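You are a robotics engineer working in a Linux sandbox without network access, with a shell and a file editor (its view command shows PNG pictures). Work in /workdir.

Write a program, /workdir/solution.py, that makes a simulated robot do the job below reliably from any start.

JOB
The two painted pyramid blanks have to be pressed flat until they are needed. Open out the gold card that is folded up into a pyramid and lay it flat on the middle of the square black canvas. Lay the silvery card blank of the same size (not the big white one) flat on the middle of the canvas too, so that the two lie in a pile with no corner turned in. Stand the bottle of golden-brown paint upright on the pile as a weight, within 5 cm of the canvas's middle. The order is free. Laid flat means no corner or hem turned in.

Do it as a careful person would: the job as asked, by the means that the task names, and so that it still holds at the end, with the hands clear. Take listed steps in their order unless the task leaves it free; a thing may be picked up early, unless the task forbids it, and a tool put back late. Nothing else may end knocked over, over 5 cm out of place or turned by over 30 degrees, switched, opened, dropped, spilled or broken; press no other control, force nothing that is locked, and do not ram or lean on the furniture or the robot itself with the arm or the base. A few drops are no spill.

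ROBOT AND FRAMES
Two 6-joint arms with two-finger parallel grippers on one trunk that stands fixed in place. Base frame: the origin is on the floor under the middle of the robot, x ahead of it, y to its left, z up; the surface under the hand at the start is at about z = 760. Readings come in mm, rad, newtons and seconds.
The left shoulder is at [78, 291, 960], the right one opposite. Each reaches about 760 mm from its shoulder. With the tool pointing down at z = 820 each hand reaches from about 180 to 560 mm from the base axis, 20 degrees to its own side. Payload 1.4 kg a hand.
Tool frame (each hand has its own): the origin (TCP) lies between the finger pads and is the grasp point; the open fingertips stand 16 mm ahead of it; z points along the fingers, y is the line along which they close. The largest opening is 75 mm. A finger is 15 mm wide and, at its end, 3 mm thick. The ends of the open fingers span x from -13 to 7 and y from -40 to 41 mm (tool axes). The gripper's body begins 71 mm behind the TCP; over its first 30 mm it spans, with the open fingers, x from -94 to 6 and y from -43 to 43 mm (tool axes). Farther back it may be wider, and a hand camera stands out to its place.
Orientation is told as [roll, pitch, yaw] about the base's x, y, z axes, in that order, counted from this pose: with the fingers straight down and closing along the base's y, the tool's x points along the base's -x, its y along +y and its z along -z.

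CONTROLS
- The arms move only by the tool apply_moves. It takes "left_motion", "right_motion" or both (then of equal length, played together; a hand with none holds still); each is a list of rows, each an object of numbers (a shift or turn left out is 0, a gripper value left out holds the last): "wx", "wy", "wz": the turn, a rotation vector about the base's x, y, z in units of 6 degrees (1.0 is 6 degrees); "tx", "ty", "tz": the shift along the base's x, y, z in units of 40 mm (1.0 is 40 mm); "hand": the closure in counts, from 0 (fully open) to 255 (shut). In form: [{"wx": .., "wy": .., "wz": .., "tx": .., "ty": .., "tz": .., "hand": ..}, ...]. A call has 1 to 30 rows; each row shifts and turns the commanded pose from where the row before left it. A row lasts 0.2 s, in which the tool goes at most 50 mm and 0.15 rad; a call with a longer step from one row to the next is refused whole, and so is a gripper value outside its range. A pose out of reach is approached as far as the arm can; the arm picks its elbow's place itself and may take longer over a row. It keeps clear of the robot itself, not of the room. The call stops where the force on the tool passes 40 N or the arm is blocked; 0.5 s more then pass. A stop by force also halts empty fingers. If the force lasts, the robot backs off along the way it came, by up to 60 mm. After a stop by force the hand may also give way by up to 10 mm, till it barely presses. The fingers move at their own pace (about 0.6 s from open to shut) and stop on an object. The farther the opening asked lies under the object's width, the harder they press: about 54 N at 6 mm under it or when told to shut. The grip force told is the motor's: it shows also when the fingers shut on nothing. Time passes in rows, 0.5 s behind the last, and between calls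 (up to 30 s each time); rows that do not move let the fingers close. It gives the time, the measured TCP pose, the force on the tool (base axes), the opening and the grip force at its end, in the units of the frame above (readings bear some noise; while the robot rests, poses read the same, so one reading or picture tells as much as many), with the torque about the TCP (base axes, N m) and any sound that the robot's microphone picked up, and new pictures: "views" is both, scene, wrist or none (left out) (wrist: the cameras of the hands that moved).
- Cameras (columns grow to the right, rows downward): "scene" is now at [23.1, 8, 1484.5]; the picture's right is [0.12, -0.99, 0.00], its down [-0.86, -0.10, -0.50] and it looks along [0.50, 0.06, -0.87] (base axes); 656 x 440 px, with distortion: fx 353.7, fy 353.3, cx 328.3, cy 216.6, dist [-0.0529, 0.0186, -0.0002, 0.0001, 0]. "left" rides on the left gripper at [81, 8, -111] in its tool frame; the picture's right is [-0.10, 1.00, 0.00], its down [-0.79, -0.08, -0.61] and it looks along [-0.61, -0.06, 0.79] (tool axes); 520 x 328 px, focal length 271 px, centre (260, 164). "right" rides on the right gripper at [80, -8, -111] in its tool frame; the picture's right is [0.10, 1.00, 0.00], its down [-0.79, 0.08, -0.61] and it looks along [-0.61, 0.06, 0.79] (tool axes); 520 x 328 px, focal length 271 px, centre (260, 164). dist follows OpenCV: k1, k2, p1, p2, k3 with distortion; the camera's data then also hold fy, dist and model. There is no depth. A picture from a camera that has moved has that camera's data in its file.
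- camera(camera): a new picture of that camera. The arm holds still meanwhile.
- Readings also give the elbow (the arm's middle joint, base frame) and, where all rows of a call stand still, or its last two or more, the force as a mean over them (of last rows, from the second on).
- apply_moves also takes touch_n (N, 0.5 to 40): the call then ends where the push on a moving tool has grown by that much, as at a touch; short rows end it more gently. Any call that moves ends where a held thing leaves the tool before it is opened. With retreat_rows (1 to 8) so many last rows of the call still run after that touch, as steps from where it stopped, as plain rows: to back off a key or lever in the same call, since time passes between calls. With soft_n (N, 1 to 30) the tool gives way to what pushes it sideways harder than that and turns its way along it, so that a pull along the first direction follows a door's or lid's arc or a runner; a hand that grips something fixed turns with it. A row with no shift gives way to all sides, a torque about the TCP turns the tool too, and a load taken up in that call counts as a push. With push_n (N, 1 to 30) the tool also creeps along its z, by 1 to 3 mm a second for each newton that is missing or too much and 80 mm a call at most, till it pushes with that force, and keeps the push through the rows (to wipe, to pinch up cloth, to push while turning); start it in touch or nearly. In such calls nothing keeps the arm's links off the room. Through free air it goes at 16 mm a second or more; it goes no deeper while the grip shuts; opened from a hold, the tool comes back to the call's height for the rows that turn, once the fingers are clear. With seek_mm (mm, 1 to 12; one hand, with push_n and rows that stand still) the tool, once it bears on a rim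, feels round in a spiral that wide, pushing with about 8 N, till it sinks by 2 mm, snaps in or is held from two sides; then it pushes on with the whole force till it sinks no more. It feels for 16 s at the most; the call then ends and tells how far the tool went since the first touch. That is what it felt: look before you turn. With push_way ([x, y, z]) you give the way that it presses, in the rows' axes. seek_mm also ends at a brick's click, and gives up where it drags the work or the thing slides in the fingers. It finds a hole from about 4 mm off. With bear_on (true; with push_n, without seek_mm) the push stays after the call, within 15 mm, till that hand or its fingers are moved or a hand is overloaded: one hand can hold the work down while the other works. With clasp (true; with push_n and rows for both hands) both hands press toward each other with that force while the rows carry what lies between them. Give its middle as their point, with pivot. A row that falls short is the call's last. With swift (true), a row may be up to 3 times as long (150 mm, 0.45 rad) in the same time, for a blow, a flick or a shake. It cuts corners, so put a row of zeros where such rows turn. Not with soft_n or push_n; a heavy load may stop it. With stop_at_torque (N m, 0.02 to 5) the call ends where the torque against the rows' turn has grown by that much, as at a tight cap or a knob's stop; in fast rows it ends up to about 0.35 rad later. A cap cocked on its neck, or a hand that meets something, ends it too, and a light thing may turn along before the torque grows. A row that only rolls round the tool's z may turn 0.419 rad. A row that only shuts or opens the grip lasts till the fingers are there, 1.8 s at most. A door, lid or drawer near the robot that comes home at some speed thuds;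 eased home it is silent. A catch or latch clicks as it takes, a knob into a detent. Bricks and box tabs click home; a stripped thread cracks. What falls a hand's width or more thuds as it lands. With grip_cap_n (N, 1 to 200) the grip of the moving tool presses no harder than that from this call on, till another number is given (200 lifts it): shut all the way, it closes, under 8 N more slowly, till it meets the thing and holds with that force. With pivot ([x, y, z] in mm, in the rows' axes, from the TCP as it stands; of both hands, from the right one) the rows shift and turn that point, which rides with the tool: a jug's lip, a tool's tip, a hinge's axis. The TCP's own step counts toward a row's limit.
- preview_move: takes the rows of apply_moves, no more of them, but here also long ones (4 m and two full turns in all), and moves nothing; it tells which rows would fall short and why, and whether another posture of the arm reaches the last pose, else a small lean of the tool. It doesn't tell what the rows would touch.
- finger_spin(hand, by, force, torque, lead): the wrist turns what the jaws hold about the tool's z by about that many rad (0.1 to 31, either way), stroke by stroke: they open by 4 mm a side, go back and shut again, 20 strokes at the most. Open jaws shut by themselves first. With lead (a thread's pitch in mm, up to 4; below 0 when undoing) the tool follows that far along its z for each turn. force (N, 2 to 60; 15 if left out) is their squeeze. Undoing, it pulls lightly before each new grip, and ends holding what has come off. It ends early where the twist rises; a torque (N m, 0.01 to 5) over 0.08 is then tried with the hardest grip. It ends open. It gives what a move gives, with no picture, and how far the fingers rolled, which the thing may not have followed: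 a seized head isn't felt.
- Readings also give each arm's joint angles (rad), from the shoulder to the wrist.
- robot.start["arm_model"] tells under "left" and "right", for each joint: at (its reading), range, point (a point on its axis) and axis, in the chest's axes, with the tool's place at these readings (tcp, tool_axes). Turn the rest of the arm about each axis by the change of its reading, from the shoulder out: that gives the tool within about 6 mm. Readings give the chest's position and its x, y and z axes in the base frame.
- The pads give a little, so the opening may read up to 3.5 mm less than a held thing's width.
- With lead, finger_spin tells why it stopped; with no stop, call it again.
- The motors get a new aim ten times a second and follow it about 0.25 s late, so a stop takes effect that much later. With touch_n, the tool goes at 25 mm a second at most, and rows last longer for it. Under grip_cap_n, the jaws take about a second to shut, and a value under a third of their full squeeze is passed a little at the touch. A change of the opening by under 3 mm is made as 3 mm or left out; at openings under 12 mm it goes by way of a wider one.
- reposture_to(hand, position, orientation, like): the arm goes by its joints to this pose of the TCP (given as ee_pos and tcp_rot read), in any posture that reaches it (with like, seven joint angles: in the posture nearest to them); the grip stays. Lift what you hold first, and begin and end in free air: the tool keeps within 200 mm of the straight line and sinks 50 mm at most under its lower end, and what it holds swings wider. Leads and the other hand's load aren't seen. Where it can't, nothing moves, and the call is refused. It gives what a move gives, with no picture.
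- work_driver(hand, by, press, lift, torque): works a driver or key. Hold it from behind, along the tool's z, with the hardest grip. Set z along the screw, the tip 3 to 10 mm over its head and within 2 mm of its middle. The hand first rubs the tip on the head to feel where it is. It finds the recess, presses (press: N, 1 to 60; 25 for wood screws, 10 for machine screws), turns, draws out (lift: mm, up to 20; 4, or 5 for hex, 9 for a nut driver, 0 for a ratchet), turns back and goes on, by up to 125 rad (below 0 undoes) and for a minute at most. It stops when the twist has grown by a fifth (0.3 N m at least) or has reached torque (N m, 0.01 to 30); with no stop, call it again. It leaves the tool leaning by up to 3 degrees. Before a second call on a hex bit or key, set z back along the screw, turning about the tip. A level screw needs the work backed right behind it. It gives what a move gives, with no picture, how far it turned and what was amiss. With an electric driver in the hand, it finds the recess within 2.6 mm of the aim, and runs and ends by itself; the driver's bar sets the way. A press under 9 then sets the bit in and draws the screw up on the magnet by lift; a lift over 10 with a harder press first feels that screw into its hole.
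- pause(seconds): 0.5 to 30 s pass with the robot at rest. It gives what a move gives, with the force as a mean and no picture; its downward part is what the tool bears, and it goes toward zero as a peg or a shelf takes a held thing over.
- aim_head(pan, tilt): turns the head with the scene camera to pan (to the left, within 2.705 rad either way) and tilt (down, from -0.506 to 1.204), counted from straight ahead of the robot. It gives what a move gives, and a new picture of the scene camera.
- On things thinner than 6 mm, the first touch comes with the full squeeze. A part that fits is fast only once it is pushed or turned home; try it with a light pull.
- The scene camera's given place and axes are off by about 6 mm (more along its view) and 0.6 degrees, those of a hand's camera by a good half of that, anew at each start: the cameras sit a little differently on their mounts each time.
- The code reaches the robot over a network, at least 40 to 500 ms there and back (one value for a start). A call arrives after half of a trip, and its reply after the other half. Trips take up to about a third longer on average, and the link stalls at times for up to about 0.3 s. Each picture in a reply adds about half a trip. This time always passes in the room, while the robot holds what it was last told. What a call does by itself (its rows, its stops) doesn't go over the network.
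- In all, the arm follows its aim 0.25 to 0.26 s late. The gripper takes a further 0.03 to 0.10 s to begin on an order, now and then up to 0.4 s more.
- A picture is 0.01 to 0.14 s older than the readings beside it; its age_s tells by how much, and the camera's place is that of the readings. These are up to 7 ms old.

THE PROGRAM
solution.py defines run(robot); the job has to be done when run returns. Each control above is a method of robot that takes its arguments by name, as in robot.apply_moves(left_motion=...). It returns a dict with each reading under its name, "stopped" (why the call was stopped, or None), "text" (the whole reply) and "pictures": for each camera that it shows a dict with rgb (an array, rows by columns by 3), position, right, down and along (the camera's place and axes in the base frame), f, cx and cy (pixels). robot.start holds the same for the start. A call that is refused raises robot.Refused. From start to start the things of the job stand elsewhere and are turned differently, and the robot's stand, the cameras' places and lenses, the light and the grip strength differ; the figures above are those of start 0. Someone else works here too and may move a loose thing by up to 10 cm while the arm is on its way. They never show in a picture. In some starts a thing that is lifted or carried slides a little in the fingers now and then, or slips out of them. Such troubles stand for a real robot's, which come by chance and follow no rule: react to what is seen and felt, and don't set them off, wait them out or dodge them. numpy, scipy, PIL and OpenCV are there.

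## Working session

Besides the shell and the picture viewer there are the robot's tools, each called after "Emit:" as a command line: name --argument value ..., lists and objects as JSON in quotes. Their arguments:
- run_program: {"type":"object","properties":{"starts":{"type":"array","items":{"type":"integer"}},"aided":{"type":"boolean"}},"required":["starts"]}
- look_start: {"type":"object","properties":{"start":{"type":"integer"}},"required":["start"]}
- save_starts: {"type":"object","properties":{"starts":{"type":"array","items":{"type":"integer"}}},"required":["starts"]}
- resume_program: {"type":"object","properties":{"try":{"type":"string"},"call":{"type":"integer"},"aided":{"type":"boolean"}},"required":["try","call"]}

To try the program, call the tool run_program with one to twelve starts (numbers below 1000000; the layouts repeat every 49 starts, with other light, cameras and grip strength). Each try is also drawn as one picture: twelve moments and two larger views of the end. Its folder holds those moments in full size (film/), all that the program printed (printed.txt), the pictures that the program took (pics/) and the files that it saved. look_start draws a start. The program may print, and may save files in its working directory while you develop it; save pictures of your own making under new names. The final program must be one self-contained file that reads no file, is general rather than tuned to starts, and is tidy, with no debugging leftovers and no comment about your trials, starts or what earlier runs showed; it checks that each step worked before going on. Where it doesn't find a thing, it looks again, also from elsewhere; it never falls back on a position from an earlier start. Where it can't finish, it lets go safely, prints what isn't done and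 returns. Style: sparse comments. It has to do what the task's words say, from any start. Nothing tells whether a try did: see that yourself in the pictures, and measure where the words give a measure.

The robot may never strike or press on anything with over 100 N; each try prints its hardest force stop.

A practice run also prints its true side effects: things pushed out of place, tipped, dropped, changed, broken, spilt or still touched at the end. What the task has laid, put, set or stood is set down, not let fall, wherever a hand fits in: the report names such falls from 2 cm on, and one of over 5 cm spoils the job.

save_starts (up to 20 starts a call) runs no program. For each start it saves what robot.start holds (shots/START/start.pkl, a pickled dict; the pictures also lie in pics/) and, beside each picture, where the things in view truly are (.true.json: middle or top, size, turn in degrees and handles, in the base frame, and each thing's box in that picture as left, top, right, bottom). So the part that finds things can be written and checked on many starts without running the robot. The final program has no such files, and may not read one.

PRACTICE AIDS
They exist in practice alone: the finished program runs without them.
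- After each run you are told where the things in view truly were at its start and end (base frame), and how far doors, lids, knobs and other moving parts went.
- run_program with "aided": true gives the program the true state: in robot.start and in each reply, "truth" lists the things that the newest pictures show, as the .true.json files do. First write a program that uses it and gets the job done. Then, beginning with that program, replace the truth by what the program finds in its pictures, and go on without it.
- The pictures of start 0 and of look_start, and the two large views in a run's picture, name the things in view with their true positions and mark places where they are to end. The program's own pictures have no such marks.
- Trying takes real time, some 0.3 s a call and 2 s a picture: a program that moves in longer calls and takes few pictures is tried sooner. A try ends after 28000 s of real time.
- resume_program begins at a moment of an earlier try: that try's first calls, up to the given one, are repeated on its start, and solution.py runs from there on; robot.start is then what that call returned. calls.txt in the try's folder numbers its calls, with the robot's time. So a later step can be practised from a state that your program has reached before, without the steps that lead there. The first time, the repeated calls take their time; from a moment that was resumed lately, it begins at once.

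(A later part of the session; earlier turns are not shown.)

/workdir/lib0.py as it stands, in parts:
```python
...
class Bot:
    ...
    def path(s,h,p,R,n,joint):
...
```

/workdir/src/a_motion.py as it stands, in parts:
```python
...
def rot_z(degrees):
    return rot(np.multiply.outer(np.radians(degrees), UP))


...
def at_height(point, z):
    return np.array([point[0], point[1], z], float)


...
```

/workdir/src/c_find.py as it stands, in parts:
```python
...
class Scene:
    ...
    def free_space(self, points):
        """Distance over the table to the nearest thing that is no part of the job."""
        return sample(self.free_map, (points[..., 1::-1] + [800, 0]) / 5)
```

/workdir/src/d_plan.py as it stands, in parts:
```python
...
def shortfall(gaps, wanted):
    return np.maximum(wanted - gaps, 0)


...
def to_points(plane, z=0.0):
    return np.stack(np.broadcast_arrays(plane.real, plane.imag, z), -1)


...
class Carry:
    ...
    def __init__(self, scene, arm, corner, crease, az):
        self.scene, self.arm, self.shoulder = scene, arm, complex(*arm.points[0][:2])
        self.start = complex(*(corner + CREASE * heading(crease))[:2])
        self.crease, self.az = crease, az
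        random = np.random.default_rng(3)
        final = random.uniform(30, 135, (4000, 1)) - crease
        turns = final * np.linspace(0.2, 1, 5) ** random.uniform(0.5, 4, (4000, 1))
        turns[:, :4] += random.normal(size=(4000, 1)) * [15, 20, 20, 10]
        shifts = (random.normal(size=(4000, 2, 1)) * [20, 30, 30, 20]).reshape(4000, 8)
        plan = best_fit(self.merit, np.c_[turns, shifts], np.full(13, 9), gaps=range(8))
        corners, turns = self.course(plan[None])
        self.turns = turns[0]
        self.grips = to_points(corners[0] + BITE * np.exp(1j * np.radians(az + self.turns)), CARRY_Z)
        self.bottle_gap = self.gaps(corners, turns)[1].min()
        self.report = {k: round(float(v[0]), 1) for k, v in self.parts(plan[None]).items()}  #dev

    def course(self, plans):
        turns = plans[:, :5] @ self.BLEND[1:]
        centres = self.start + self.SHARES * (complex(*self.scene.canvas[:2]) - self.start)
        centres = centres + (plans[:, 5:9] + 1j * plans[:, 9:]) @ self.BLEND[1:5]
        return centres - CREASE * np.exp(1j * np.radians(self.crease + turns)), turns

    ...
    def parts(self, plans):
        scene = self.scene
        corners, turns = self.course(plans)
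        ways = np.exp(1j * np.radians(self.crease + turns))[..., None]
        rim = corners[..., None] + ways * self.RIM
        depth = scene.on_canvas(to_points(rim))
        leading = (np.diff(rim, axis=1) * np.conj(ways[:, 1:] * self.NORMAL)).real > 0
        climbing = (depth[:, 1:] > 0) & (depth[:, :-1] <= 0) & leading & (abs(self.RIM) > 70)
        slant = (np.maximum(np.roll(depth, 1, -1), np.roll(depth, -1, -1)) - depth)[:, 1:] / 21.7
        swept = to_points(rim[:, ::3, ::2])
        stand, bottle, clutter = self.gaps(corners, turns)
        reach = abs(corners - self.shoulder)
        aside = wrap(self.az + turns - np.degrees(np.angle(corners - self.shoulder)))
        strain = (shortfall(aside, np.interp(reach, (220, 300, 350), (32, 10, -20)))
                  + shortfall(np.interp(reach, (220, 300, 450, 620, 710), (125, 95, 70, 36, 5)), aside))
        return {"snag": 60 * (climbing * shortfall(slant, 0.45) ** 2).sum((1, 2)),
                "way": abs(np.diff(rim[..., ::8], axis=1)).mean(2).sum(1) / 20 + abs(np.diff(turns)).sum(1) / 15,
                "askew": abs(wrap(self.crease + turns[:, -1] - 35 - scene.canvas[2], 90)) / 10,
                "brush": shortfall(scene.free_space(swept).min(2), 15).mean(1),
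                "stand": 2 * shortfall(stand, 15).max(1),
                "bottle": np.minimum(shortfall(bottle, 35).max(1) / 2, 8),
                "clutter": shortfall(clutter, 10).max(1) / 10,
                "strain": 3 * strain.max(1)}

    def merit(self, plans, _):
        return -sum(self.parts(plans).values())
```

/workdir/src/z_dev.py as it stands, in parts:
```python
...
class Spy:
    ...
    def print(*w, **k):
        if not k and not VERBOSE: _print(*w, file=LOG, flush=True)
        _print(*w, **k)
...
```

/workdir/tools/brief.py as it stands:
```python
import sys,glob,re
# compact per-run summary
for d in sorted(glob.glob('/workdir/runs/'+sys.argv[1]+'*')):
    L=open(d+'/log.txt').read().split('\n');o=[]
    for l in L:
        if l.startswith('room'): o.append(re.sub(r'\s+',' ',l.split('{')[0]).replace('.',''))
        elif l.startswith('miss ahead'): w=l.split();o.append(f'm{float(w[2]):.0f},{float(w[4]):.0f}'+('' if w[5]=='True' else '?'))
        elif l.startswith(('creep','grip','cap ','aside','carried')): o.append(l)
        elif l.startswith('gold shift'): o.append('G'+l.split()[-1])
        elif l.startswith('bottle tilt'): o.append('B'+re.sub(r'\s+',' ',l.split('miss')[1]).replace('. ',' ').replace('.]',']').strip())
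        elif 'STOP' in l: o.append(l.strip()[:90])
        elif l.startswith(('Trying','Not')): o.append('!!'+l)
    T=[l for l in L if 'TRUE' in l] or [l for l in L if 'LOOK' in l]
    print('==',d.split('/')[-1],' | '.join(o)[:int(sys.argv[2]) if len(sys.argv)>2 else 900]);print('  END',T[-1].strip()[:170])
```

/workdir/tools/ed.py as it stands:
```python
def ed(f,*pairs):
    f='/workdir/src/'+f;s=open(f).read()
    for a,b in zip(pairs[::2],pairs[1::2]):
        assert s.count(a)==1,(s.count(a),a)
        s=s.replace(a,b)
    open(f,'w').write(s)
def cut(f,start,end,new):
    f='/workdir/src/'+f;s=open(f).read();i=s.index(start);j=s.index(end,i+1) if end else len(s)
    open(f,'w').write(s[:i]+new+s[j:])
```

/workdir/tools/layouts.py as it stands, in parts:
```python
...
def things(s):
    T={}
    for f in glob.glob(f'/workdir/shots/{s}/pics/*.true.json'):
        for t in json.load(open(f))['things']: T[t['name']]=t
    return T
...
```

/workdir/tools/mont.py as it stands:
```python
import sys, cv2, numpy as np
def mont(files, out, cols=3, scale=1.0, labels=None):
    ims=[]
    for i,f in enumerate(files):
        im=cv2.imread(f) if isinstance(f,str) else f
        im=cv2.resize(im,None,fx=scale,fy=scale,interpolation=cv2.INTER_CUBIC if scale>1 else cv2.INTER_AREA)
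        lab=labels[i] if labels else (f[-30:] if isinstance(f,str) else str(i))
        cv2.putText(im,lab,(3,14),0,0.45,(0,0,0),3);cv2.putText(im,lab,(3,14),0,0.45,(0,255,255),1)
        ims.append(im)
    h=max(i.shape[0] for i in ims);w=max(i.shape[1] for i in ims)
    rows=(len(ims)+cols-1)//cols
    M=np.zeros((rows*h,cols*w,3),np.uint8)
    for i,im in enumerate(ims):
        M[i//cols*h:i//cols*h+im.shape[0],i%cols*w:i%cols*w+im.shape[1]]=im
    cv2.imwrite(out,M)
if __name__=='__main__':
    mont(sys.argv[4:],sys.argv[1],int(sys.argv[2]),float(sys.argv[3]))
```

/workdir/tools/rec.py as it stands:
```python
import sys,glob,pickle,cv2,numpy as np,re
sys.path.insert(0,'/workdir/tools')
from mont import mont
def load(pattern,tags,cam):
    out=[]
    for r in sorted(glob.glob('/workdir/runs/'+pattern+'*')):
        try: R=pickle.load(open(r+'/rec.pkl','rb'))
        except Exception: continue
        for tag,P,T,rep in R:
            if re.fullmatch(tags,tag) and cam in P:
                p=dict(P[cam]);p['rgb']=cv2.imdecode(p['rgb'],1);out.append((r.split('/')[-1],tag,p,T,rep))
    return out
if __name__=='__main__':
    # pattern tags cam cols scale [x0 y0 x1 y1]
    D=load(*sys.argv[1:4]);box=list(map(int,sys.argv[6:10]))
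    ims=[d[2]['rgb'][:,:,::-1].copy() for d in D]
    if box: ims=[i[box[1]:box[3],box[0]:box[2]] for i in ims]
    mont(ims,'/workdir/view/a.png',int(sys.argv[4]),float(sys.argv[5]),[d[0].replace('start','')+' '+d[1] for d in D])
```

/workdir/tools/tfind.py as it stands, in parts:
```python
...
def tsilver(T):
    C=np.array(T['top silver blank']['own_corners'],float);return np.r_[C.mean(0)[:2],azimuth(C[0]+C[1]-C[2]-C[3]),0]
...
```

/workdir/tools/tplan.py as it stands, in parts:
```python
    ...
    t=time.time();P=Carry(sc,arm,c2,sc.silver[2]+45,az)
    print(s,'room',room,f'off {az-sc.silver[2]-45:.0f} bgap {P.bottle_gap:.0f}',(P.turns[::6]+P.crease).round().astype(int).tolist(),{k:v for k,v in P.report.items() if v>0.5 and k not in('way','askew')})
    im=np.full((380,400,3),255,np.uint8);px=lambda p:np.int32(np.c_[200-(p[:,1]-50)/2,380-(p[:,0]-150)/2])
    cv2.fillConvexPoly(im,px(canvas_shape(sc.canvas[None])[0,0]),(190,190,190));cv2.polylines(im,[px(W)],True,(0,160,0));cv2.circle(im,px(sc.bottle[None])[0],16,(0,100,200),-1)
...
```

View /workdir/view/a.png

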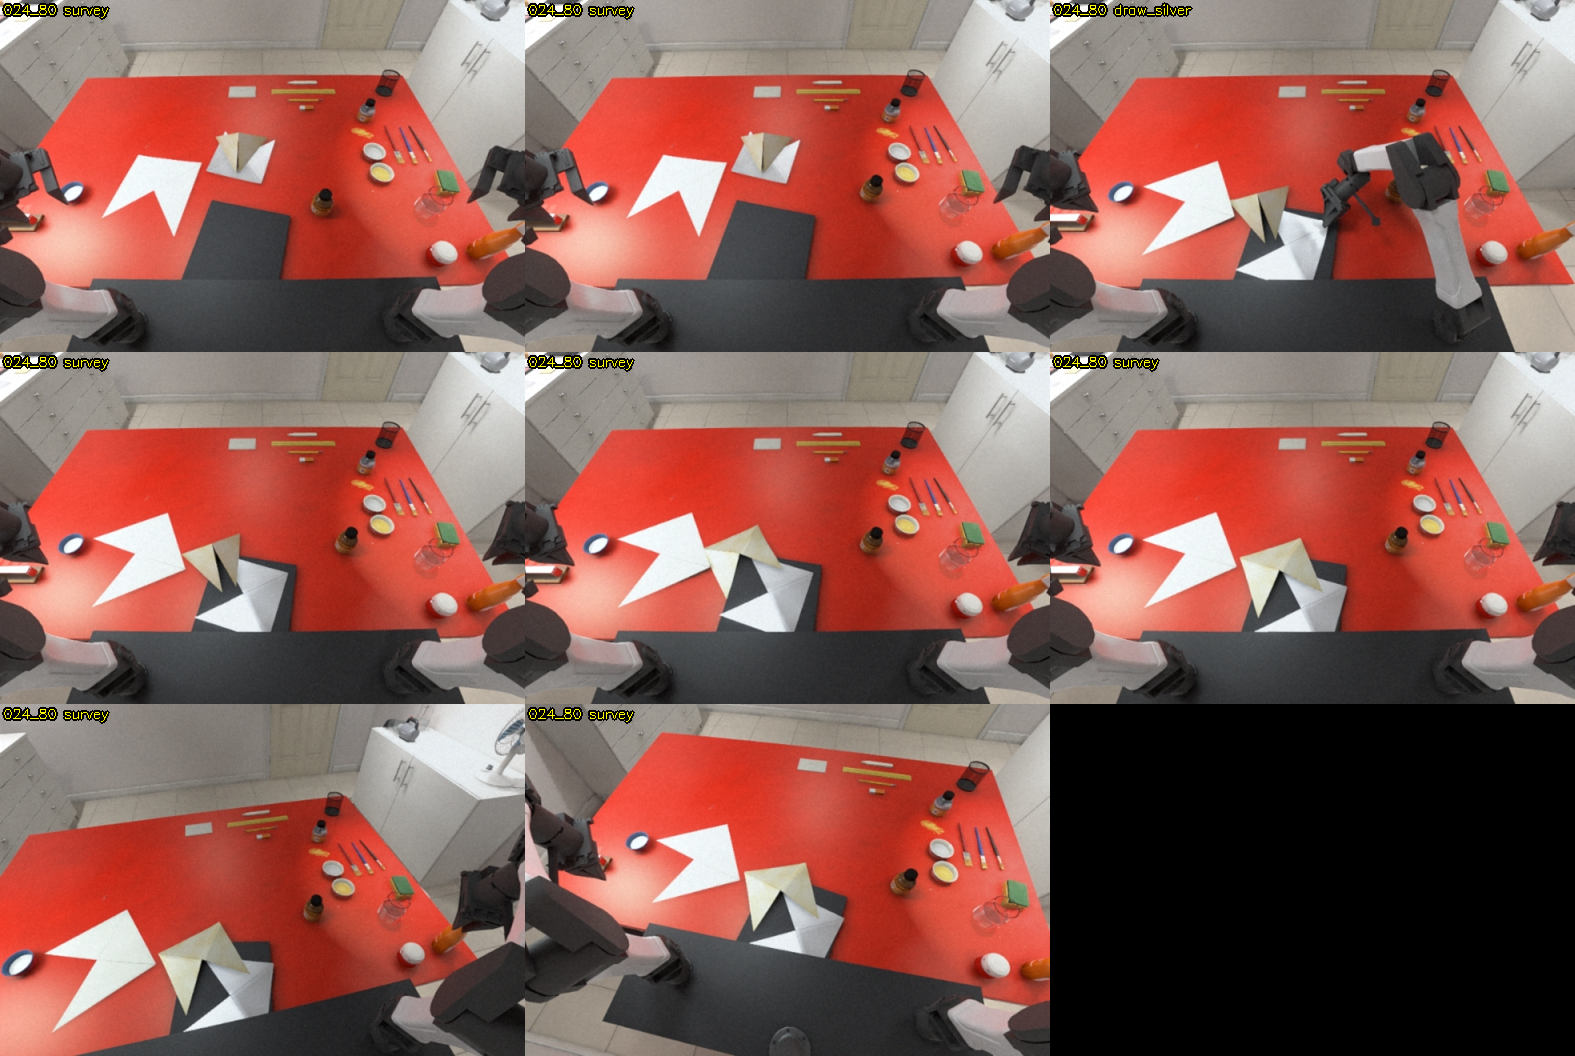

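```bash
cd /workdir; python tools/brief.py 024 10 | grep END; python tools/brief.py 023 10 | grep END; python - <<'E'
import sys;sys.path[:0]=['/workdir/tools','/workdir/src']
from rec import load
import numpy as np
for run,tag,p,T,rep in load('02[34]','draw_silver','scene'):
    print(run,rep['right_ee_pos'],rep['right_contact_force'],rep['right_opening'],T['top silver blank']['top_z'],T['black canvas panel']['centre'])
print(T['top silver blank']);print(T['big white pyramid blank']);print(T['black canvas panel'])
E
cat tools/tfind.py tools/layouts.py | head -70
```

```text
  END TRUE can [ 474 -112] sil [-15 -21] az 21 top 21 open 1.0 gold [ 3 21] az -125 top 23 open 1.0 bot [-1  7] z 16.0 tilt 1
  END TRUE can [386 182] sil [ 3 -4] az 24 top 20 open 1.0 gold [-6  9] az -140 top 23 open 1.0 bot [ 1 -5] z 17.0 tilt 0
  END TRUE can [279  50] sil [-34 -11] az 72 top 20 open 1.0 gold [79 57] az -158 top 42 open 1.0 bot [ 182 -332] z 0.0 tilt 0
  END TRUE can [355 -23] sil [  1 -12] az 39 top 21 open 1.0 gold [ 5 20] az -125 top 22 open 1.0 bot [-7 14] z 16.0 tilt 1
  END TRUE can [ 447 -100] sil [-4 -2] az 18 top 21 open 1.0 gold [-9 21] az -136 top 22 open 1.0 bot [-11  21] z 17.0 tilt 0
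023_start50 [333.0, -11.1, 813.9] [-0.2, 0.1, -1.1] 1.4 814.0 [378.0, 105.0, 768.0]
023_start54 [327.4, -59.6, 822.4] [1.3, 1.9, -3.5] 1.4 807.0 [415.0, 56.0, 768.0]
023_start66 [347.9, 64.7, 802.4] [-2.4, 0.4, 2.4] 1.7 811.0 [386.0, 182.0, 768.0]
024_start60 [440.9, -248.5, 809.8] [-1.0, 1.6, -2.0] 1.5 815.0 [474.0, -112.0, 768.0]
024_start66 [340.4, 59.9, 805.8] [-0.6, 0.0, -2.0] 1.7 812.0 [386.0, 182.0, 768.0]
024_start80 [340.7, -42.2, 805.2] [-1.6, -1.1, 3.6] 1.4 804.0 [268.0, 74.0, 768.0]
024_start87 [334.0, -161.7, 804.6] [-2.1, 1.9, 1.2] 1.5 810.0 [355.0, -23.0, 768.0]
024_start97 [389.4, -220.5, 815.6] [-1.0, 2.5, -3.2] 1.0 808.0 [447.0, -100.0, 768.0]
{'name': 'top silver blank', 'centre': [440.0, -88.0, 778.0], 'corners': [[387.0, -210.0, 808.0], [597.0, -156.0, 778.0], [538.0, 52.0, 776.0], [327.0, -10.0, 780.0]], 'top_z': 808.0, 'own_corners': [[597.0, -156.0, 778.0], [538.0, 52.0, 776.0], [327.0, -10.0, 780.0], [387.0, -210.0, 808.0]], 'lies_open': 1.0}
{'name': 'big white pyramid blank', 'centre': [303.0, 353.0, 761.0], 'corners': [[231.0, 138.0, 761.0], [474.0, 313.0, 764.0], [320.0, 525.0, 765.0], [93.0, 367.0, 762.0]], 'top_z': 765.0, 'own_corners': [[93.0, 367.0, 762.0], [231.0, 138.0, 761.0], [474.0, 313.0, 764.0], [320.0, 525.0, 765.0]], 'lies_open': 1.0}
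{'name': 'black canvas panel', 'centre': [447.0, -100.0, 768.0], 'size': [270.0, 270.0, 16.0], 'yaw': -15.0, 'tilt': 0, 'foot_top_z': [760.0, 776.0]}
import sys,time;sys.path[:0]=['/workdir/tools','/workdir/src']
from rec import load
from mont import mont
from c_find import *
def tsilver(T):
    C=np.array(T['top silver blank']['own_corners'],float);return np.r_[C.mean(0)[:2],azimuth(C[0]+C[1]-C[2]-C[3]),0]
def tgold(T):
    t=T['folded gold pyramid'];C=np.array(t['own_corners'],float)
    r=least_squares(lambda a:np.linalg.norm(C-a,axis=1)-152.7,np.r_[C.mean(0)[:2],t['top_z']+1]).x
    return np.r_[r[:2],azimuth(C[0]+C[1]-C[2]-C[3]),t['top_z']-C[:,2].mean()]
def tcanvas(T):
    t=T['black canvas panel'];return np.r_[t['centre'][:2],t['yaw']]
def tbottle(T):
    t=T['gold paint bottle'];return np.r_[t['centre'][:2],t['foot_top_z'][0]]
def draw(im,view,faces,col,S):
    for f in faces: cv2.polylines(im,[np.int32(((view.project(f)+.5)*S-.5)*16)],True,col,1,cv2.LINE_AA,4)
def d(a,b,per=360):
    if a is None: return None
    e=a-b;e[2]=wrap(e[2],per);return str(e.round().astype(int).tolist()).replace(' ','')
if __name__=='__main__':
  ims=[]
  for run,tag,p,T,rep in load(sys.argv[1],sys.argv[2],'scene'):
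    v=View(p);t=time.time();MATCH.clear()
    c=find_canvas(v);g=find_gold(v,763);s=find_silver(v,763,g,g);b=find_bottle(v,760)
    print(run,'c',d(c,tcanvas(T),90),'g',d(g,tgold(T)),'s',d(s,tsilver(T)),'b',d(b,tbottle(T)),np.round(MATCH,2),f'{time.time()-t:.1f}s')
    im=cv2.resize(p['rgb'][:,:,::-1],None,fx=2,fy=2,interpolation=cv2.INTER_CUBIC)
    draw(im,v,canvas_shape(c[None])[0],(0,255,0),2);draw(im,v,blank_shape(g[None],763)[0],(255,0,0),2);draw(im,v,blank_shape(s[None],763)[0],(0,160,0),2)
    if b is not None: draw(im,v,bottle_shape(b[None],v.origin)[0],(255,255,0),2)
    ims.append(im[240:720,400:900])
  mont(ims,'/workdir/view/a.png',4,0.8,['']*len(ims))
import json,glob,numpy as np,pickle
def things(s):
    T={}
    for f in glob.glob(f'/workdir/shots/{s}/pics/*.true.json'):
        for t in json.load(open(f))['things']: T[t['name']]=t
    return T
if __name__=='__main__':
  for s in range(49):
    T=things(s)
    g=T.get('folded gold pyramid');v=T.get('top silver blank');c=T.get('black canvas panel');b=T.get('gold paint bottle');w=T.get('big white pyramid blank')
    o=f'{s:2d} '
    if v:
        C=np.array(v['own_corners']);m=C.mean(0);d=(C[0]+C[1]-C[2]-C[3]);a=np.arctan2(d[1],d[0]);o+=f'sil {m[:2].round()} {np.degrees(a):4.0f} z{C[:,2].astype(int)-760} '
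        if g:
            G=(np.array(g['own_corners'])-m)[:,:2]@np.array([[np.cos(a),-np.sin(a)],[np.sin(a),np.cos(a)]]);o+=f'g {G.round().astype(int).tolist()} '
    if c:o+=f"can {c['centre'][:2]} {c['yaw']} "
    if b:o+=f"bot {b['centre'][:2]} "
    if w:o+=f"w {np.array(w['own_corners'])[2,:2]}"
    print(o.replace('.0','').replace('.',''))Traceback (most recent call last):
  File "/workdir/tools/brief.py", line 10, in <module>
    elif l.startswith('bottle tilt'): o.append('B'+re.sub(r'\s+',' ',l.split('miss')[1]).replace('. ',' ').replace('.]',']').strip())
                                                                     ~~~~~~~~~~~~~~~^^^
IndexError: list index out of range
```

```bash
cd /workdir; cp -r src src_v2; python - <<'E'
import sys;sys.path.insert(0,'tools')
from ed import *
ed('d_plan.py','''"brush": shortfall(scene.free_space(swept).min(2), 15).mean(1),''','''"brush": (shortfall(scene.free_space(swept).min(2), 35) ** 2).mean(1) / 5,''',
'''        shifts = (random.normal(size=(4000, 2, 1)) * [20, 30, 30, 20]).reshape(4000, 8)''',
'''        shifts = (random.normal(size=(4000, 2, 1)) * [35, 50, 50, 35]).reshape(4000, 8)''',
'''swept = to_points(rim[:, ::3, ::2])''','''swept = to_points(rim[:, ::2])''',
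'''        self.bottle_gap =''','''        self.clear = scene.free_space(to_points(corners[0][:, None] + np.exp(1j * np.radians(crease + turns[0]))[:, None] * self.RIM)).min()  #dev
        self.bottle_gap =''')
s=open('tools/tplan.py').read().replace("bgap {P.bottle_gap:.0f}'","bgap {P.bottle_gap:.0f} clear {P.clear:.0f}'").replace("    im=np.full","    im=np.full")
open('tools/tplan.py','w').write(s)
E
python tools/tplan.py
```

```text
0 room 0 off 5 bgap 62 clear 20 [30, 37, 53, 65, 83, 87] {'brush': 2.9}
1 room 20 off 3 bgap 136 clear 28 [30, 18, 18, 31, 53, 71] {'snag': 1.8, 'brush': 0.6}
2 room 10 off 8 bgap 117 clear 24 [30, 13, 15, 32, 48, 79] {'snag': 2.7, 'brush': 1.5}
3 room 10 off 0 bgap 145 clear 26 [30, 31, 32, 51, 70, 78] {'brush': 1.1}
4 room 0 off 4 bgap 15 clear 25 [30, 24, 41, 65, 87, 102] {'brush': 2.1, 'bottle': 8.0}
5 room 60 off 0 bgap 43 clear 41 [31, 19, 19, 32, 48, 63] {}
6 room 0 off -3 bgap 31 clear 25 [30, 30, 24, 24, 53, 89] {'brush': 1.3, 'bottle': 1.8}
7 room 0 off 4 bgap 152 clear 20 [30, 29, 22, 47, 76, 103] {'snag': 0.8, 'brush': 2.8}
8 room 0 off 8 bgap 128 clear 25 [30, 29, 29, 53, 72, 86] {'brush': 1.3}
9 room 0 off 1 bgap 168 clear 25 [30, 37, 45, 53, 68, 76] {'brush': 1.3}
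10 room 0 off 5 bgap 149 clear 25 [30, 35, 38, 54, 86, 109] {'brush': 1.4}
11 room 0 off -29 bgap 98 clear 24 [75, 75, 75, 75, 75, 75] {'brush': 1.4}
12 room 0 off 4 bgap -45 clear 25 [30, 26, 21, 22, 74, 112] {'snag': 1.1, 'brush': 1.5, 'bottle': 8.0}
13 room 30 off 2 bgap 142 clear 28 [30, 19, 30, 47, 67, 69] {'snag': 1.0, 'brush': 0.7}
14 room 30 off 3 bgap 190 clear 32 [30, 32, 37, 44, 57, 70] {}
15 room 30 off 3 bgap 165 clear 32 [30, 25, 17, 38, 60, 90] {'snag': 1.0}
16 room 0 off 5 bgap 190 clear 25 [30, 27, 24, 39, 59, 76] {'brush': 1.4}
17 room 20 off 7 bgap -35 clear 25 [30, 21, 16, 20, 47, 68] {'snag': 1.8, 'brush': 1.4, 'bottle': 8.0}
18 room 20 off -1 bgap 77 clear 28 [30, 38, 52, 59, 66, 76] {'brush': 0.6}
19 room 60 off 6 bgap 150 clear 44 [31, 31, 37, 48, 59, 73] {}
20 room 50 off -1 bgap 32 clear 37 [30, 24, 24, 26, 53, 81] {'bottle': 1.6}
21 room 0 off 8 bgap 182 clear 20 [30, 37, 46, 62, 68, 75] {'brush': 2.8}
22 room 10 off 7 bgap -30 clear 26 [30, 37, 43, 50, 69, 89] {'brush': 1.1, 'bottle': 8.0}
23 room 0 off 4 bgap -33 clear 25 [30, 31, 19, 25, 66, 104] {'snag': 8.4, 'brush': 1.6, 'bottle': 8.0}
24 room 0 off 4 bgap 35 clear 25 [30, 36, 58, 68, 78, 92] {'brush': 1.4}
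25 room 40 off 6 bgap 101 clear 37 [30, 41, 53, 67, 83, 100] {}
26 room 0 off 9 bgap 36 clear 25 [30, 38, 48, 59, 76, 93] {'brush': 1.3}
27 room 30 off 3 bgap 156 clear 32 [30, 23, 20, 34, 53, 69] {}
28 room 0 off 5 bgap 136 clear 20 [30, 31, 47, 65, 80, 93] {'brush': 3.1}
29 room 20 off 7 bgap 55 clear 28 [30, 57, 67, 72, 87, 99] {'brush': 0.6}
30 room 0 off -3 bgap 35 clear 25 [30, 26, 49, 57, 72, 92] {'brush': 1.3}
31 room 0 off 4 bgap -44 clear 25 [30, 53, 72, 84, 104, 109] {'snag': 14.6, 'brush': 1.6, 'bottle': 8.0}
32 room 0 off 5 bgap 92 clear 25 [30, 31, 35, 52, 59, 75] {'brush': 1.3}
33 room 20 off 2 bgap 2 clear 28 [30, 32, 36, 64, 75, 90] {'brush': 0.6, 'bottle': 8.0}
34 room 50 off 1 bgap 81 clear 35 [30, 20, 30, 41, 55, 67] {'snag': 0.6}
35 room 40 off 6 bgap 60 clear 37 [30, 31, 33, 46, 63, 71] {}
36 room 0 off -3 bgap 146 clear 25 [30, 25, 18, 21, 52, 84] {'brush': 1.3}
37 room 0 off 5 bgap 171 clear 25 [30, 36, 44, 63, 79, 92] {'brush': 1.3}
38 room 70 off -0 bgap -19 clear 57 [30, 41, 49, 61, 73, 86] {'bottle': 8.0}
39 room 0 off 4 bgap 3 clear 25 [30, 24, 22, 60, 92, 112] {'snag': 1.2, 'brush': 1.6, 'bottle': 8.0}
40 room 70 off -2 bgap -14 clear 56 [30, 40, 47, 60, 74, 87] {'bottle': 8.0}
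41 room 70 off -0 bgap 35 clear 57 [30, 39, 46, 58, 71, 84] {}
42 room 40 off 2 bgap 45 clear 37 [30, 34, 41, 45, 54, 72] {}
43 room 20 off 2 bgap 84 clear 28 [30, 32, 32, 51, 65, 83] {'brush': 0.6}
44 room 40 off 2 bgap 27 clear 37 [30, 20, 20, 44, 50, 68] {'bottle': 4.1}
45 room 0 off 1 bgap 85 clear 20 [30, 30, 48, 58, 71, 89] {'brush': 4.0}
46 room 50 off 1 bgap 63 clear 40 [30, 26, 25, 34, 55, 69] {}
47 room 10 off 3 bgap 46 clear 26 [30, 34, 36, 36, 65, 91] {'brush': 1.1}
48 room 0 off -39 bgap 122 clear 26 [75, 81, 84, 91, 98, 110] {'brush': 1.1}
1.636265754699707
```

```bash
cd /workdir; python tools/tplan.py 31 23 2 29 12 39 17 1
```

```text
31 room 0 off 4 bgap -44 clear 25 [30, 53, 72, 84, 104, 109] {'snag': 14.6, 'brush': 1.6, 'bottle': 8.0}
23 room 0 off 4 bgap -33 clear 25 [30, 31, 19, 25, 66, 104] {'snag': 8.4, 'brush': 1.6, 'bottle': 8.0}
2 room 10 off 8 bgap 117 clear 24 [30, 13, 15, 32, 48, 79] {'snag': 2.7, 'brush': 1.5}
29 room 20 off 7 bgap 55 clear 28 [30, 57, 67, 72, 87, 99] {'brush': 0.6}
12 room 0 off 4 bgap -45 clear 25 [30, 26, 21, 22, 74, 112] {'snag': 1.1, 'brush': 1.5, 'bottle': 8.0}
39 room 0 off 4 bgap 3 clear 25 [30, 24, 22, 60, 92, 112] {'snag': 1.2, 'brush': 1.6, 'bottle': 8.0}
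17 room 20 off 7 bgap -35 clear 25 [30, 21, 16, 20, 47, 68] {'snag': 1.8, 'brush': 1.4, 'bottle': 8.0}
1 room 20 off 3 bgap 136 clear 28 [30, 18, 18, 31, 53, 71] {'snag': 1.8, 'brush': 0.6}
1.6154425144195557
```

View /workdir/view/a.png

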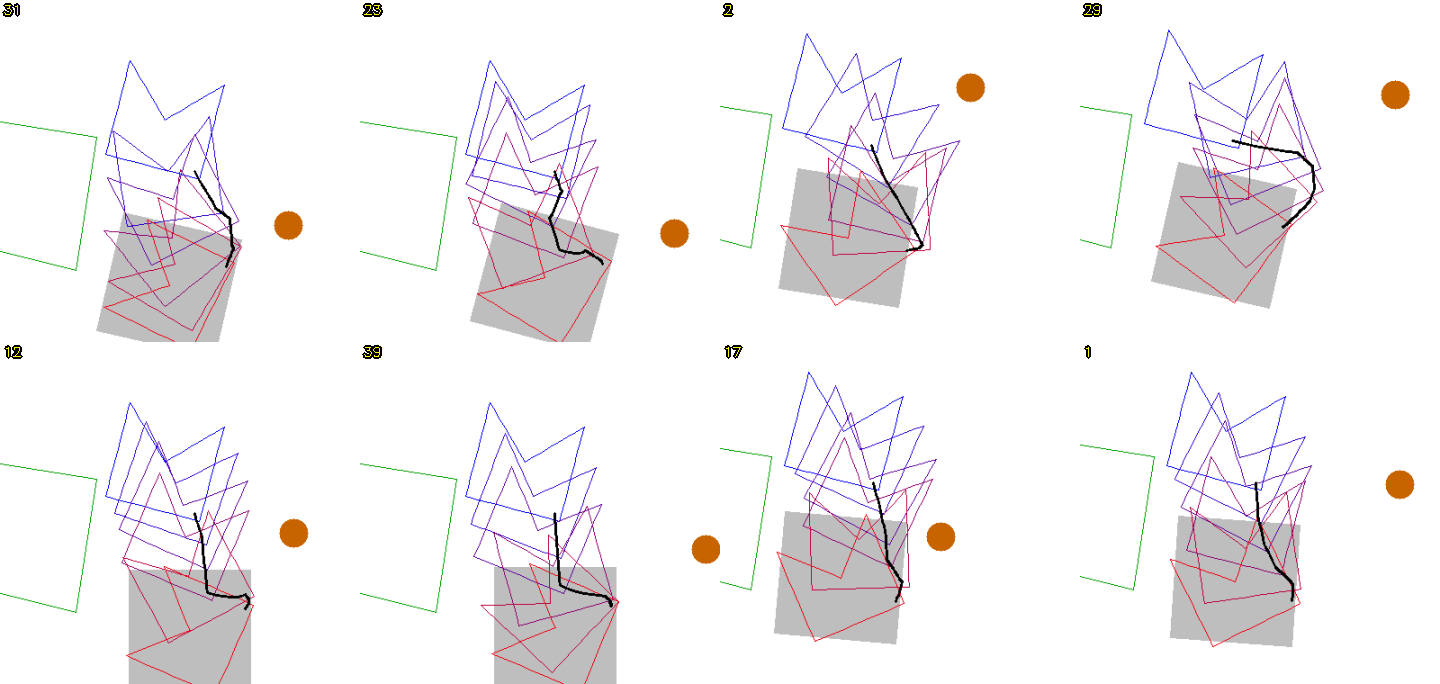

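```bash
cd /workdir; python - <<'E'
import sys;sys.path.insert(0,'tools')
from ed import *
cut('d_plan.py','''        random = np.random.default_rng(3)
        final''','''        corners, turns = self.course(plan[None])''','''        plan = max(map(self.search, range(5)), key=lambda plan: self.merit(plan[None])[0])
''')
ed('d_plan.py','''    def course(self, plans):''','''    def search(self, seed):
        """A good plan: the blank's turn at five stages, and its middle's offsets from the straight way at four."""
        random = np.random.default_rng(seed)
        final = random.uniform(30, 135, (1000, 1)) - self.crease
        turns = final * np.linspace(0.2, 1, 5) ** random.uniform(0.5, 4, (1000, 1))
        turns[:, :4] += random.normal(size=(1000, 1)) * [15, 20, 20, 10]
        offsets = (random.normal(size=(1000, 2, 1)) * [35, 50, 50, 35]).reshape(1000, 8)
        plans = np.c_[turns, offsets]
        for _ in range(30):
            kept = plans[np.argsort(-self.merit(plans))[:30]]
            mixes = random.normal(size=(220, 30)) / np.sqrt(30)
            plans = np.r_[kept, kept[random.integers(8, size=220)] + mixes @ (kept - kept.mean(0))
                          + random.normal(size=(220, 13))]
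        return kept[0]

    def course(self, plans):''','''def merit(self, plans, _):''','''def merit(self, plans):''',
'''.min(2), 35) ** 2).mean(1) / 5,''','''.min(2), 30) ** 2).mean(1) / 3,''',
'''self.report = {k''','''self.report = {"sum": -round(self.merit(plan[None])[0], 1)} | {k''')
E
python tools/tplan.py 31 23 2 29 12 39 17 1
```

```text
31 room 0 off 4 bgap -47 clear 25 [30, 60, 80, 82, 97, 106] {'sum': np.float64(46.9), 'snag': 13.3, 'brush': 0.7, 'bottle': 8.0}
23 room 0 off 4 bgap -30 clear 25 [30, 26, 19, 39, 69, 105] {'sum': np.float64(43.1), 'snag': 8.3, 'brush': 0.6, 'bottle': 8.0}
2 room 10 off 8 bgap 113 clear 24 [30, 26, 14, 15, 43, 93] {'sum': np.float64(32.3), 'snag': 2.7, 'brush': 0.7}
29 room 20 off 7 bgap 93 clear 28 [30, 17, 36, 56, 77, 100] {'sum': np.float64(29.9), 'snag': 4.5}
12 room 0 off 4 bgap -44 clear 25 [30, 29, 22, 23, 73, 114] {'sum': np.float64(38.5), 'snag': 1.2, 'brush': 0.6, 'bottle': 8.0}
39 room 0 off 4 bgap -12 clear 25 [30, 26, 22, 63, 76, 106] {'sum': np.float64(37.7), 'snag': 0.9, 'brush': 0.6, 'bottle': 8.0}
17 room 20 off 7 bgap -33 clear 25 [30, 17, 19, 32, 41, 68] {'sum': np.float64(36.3), 'snag': 1.7, 'brush': 0.6, 'bottle': 8.0}
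1 room 20 off 3 bgap 136 clear 28 [30, 18, 19, 35, 51, 71] {'sum': np.float64(27.8), 'snag': 1.8}
5.4987242221832275
```

```bash
cd /workdir; python - <<'E'
import sys;sys.path.insert(0,'tools')
from ed import *
ed('d_plan.py','''"snag": 60 * (climbing * shortfall(slant, 0.45) ** 2).sum((1, 2)),''','''"snag": 400 * (climbing * shortfall(slant, 0.5) ** 4).sum((1, 2)),''',
'''        swept = to''','''        self.slant = np.where(climbing, slant, 1)[0].min()  #dev
        swept = to''','''{"sum": -round(self.merit(plan[None])[0], 1)}''','''{"sum": -round(self.merit(plan[None])[0]), "slant": round(100 * self.slant)}''')
E
python tools/tplan.py 31 23 2 29 12 39 17 1 7 13 15 34
```

```text
31 room 0 off 4 bgap -47 clear 25 [30, 21, 21, 50, 72, 107] {'sum': 51, 'slant': 19, 'snag': 15.5, 'brush': 0.7, 'bottle': 8.0}
23 room 0 off 4 bgap -28 clear 25 [30, 19, 40, 68, 91, 105] {'sum': 42, 'slant': 19, 'snag': 7.3, 'brush': 0.6, 'bottle': 8.0}
2 room 10 off 8 bgap 117 clear 24 [30, 16, 18, 43, 70, 92] {'sum': 29, 'slant': 30, 'snag': 2.2, 'brush': 0.8}
29 room 20 off 7 bgap 94 clear 28 [30, 17, 25, 47, 74, 99] {'sum': 28, 'slant': 26, 'snag': 2.8}
12 room 0 off 4 bgap -34 clear 25 [30, 26, 23, 59, 84, 107] {'sum': 37, 'slant': 36, 'brush': 0.6, 'bottle': 8.0}
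39 room 0 off 4 bgap -1 clear 25 [30, 25, 24, 62, 86, 110] {'sum': 37, 'slant': 36, 'brush': 0.6, 'bottle': 8.0}
17 room 20 off 7 bgap -33 clear 25 [30, 17, 21, 32, 50, 68] {'sum': 35, 'slant': 34, 'snag': 1.0, 'brush': 0.6, 'bottle': 8.0}
1 room 20 off 3 bgap 136 clear 28 [30, 20, 19, 34, 52, 71] {'sum': 26, 'slant': 37, 'snag': 0.6}
7 room 0 off 4 bgap 108 clear 20 [30, 23, 56, 73, 93, 112] {'sum': 30, 'slant': 36, 'brush': 2.0}
13 room 30 off 2 bgap 142 clear 28 [30, 20, 20, 37, 52, 69] {'sum': 25, 'slant': 39}
15 room 30 off 3 bgap 109 clear 27 [30, 24, 45, 72, 81, 100] {'sum': 26, 'slant': 39}
34 room 50 off 1 bgap 81 clear 33 [30, 21, 37, 48, 58, 67] {'sum': 26, 'slant': 33}
4.722417831420898
```

```bash
cd /workdir; python tools/layouts.py | cut -c1-175 | awk 'NR%4==0 || NR==49'; python - <<'E'
import sys;sys.path[:0]=['/workdir/tools','/workdir/src']
from layouts import things
from tfind import *
for s in (0,11,31,48):
    T=things(s);v=tsilver(T);W=np.array(T['big white pyramid blank']['own_corners'],float)
    print(s,((W-at_height(v,760))@rot_z(v[2])).round().tolist())
E
```

```text
 3 sil [694  84]  -15 z[4 1 7 6] g [[-92, -7], [-90, -16], [118, -74], [69, 136]] can [353, 15] 13 bot [692, -254] 
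 7 sil [644  83]  -15 z[4 1 7 6] g [[-92, -7], [-90, -15], [118, -74], [69, 136]] can [285, 1] -1 bot [703, -250] w [606 236]
11 sil [538 302]   30 z[4 1 7 6] g [[-93, -6], [-90, -16], [117, -73], [68, 136]] can [474, -112] 130 bot [672, -29] w [403 383]
15 sil [694 134]  -15 z[4 1 7 6] g [[-92, -7], [-90, -16], [118, -74], [69, 136]] can [387, 45] 81 bot [747, -212] 
19 sil [644 183]  -14 z[1 0 3 3] g [[-93, -6], [-90, -17], [118, -74], [70, 136]] can [366, 4] 90 bot [629, -228] 
23 sil [644  84]  -15 z[4 1 7 6] g [[-92, -7], [-90, -16], [118, -74], [69, 136]] can [293, 40] 165 bot [392, -249] 
27 sil [694 134]  -15 z[4 1 7 6] g [[-92, -7], [-90, -16], [118, -74], [69, 136]] can [387, 55] -179 bot [749, -196] 
31 sil [644  84]  -15 z[4 1 7 6] g [[-92, -7], [-90, -16], [118, -74], [69, 136]] can [276, 74] 77 bot [410, -191] w [606 236]
35 sil [694 184]  -15 z[4 1 7 6] g [[-92, -7], [-90, -16], [118, -74], [69, 136]] can [376, 106] 15 bot [523, -167] 
39 sil [644  84]  -15 z[4 1 7 6] g [[-92, -7], [-90, -16], [118, -74], [69, 136]] can [275, 16] 180 bot [449, -318] 
43 sil [644  84]  -15 z[4 1 7 6] g [[-92, -7], [-90, -16], [118, -74], [69, 136]] can [326, -50] -164 bot [653, -174] 
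47 sil [644  84]  -15 z[4 1 7 6] g [[-92, -7], [-90, -16], [118, -74], [69, 136]] can [291, 27] -72 bot [544, -281] 
48 sil [608 231]   30 z[4 1 7 6] g [[-92, -6], [-90, -16], [117, -74], [69, 136]] can [447, -100] -15 bot [736, -203] w [474 313]Traceback (most recent call last):
  File "<stdin>", line 5, in <module>
KeyError: 'big white pyramid blank'
```

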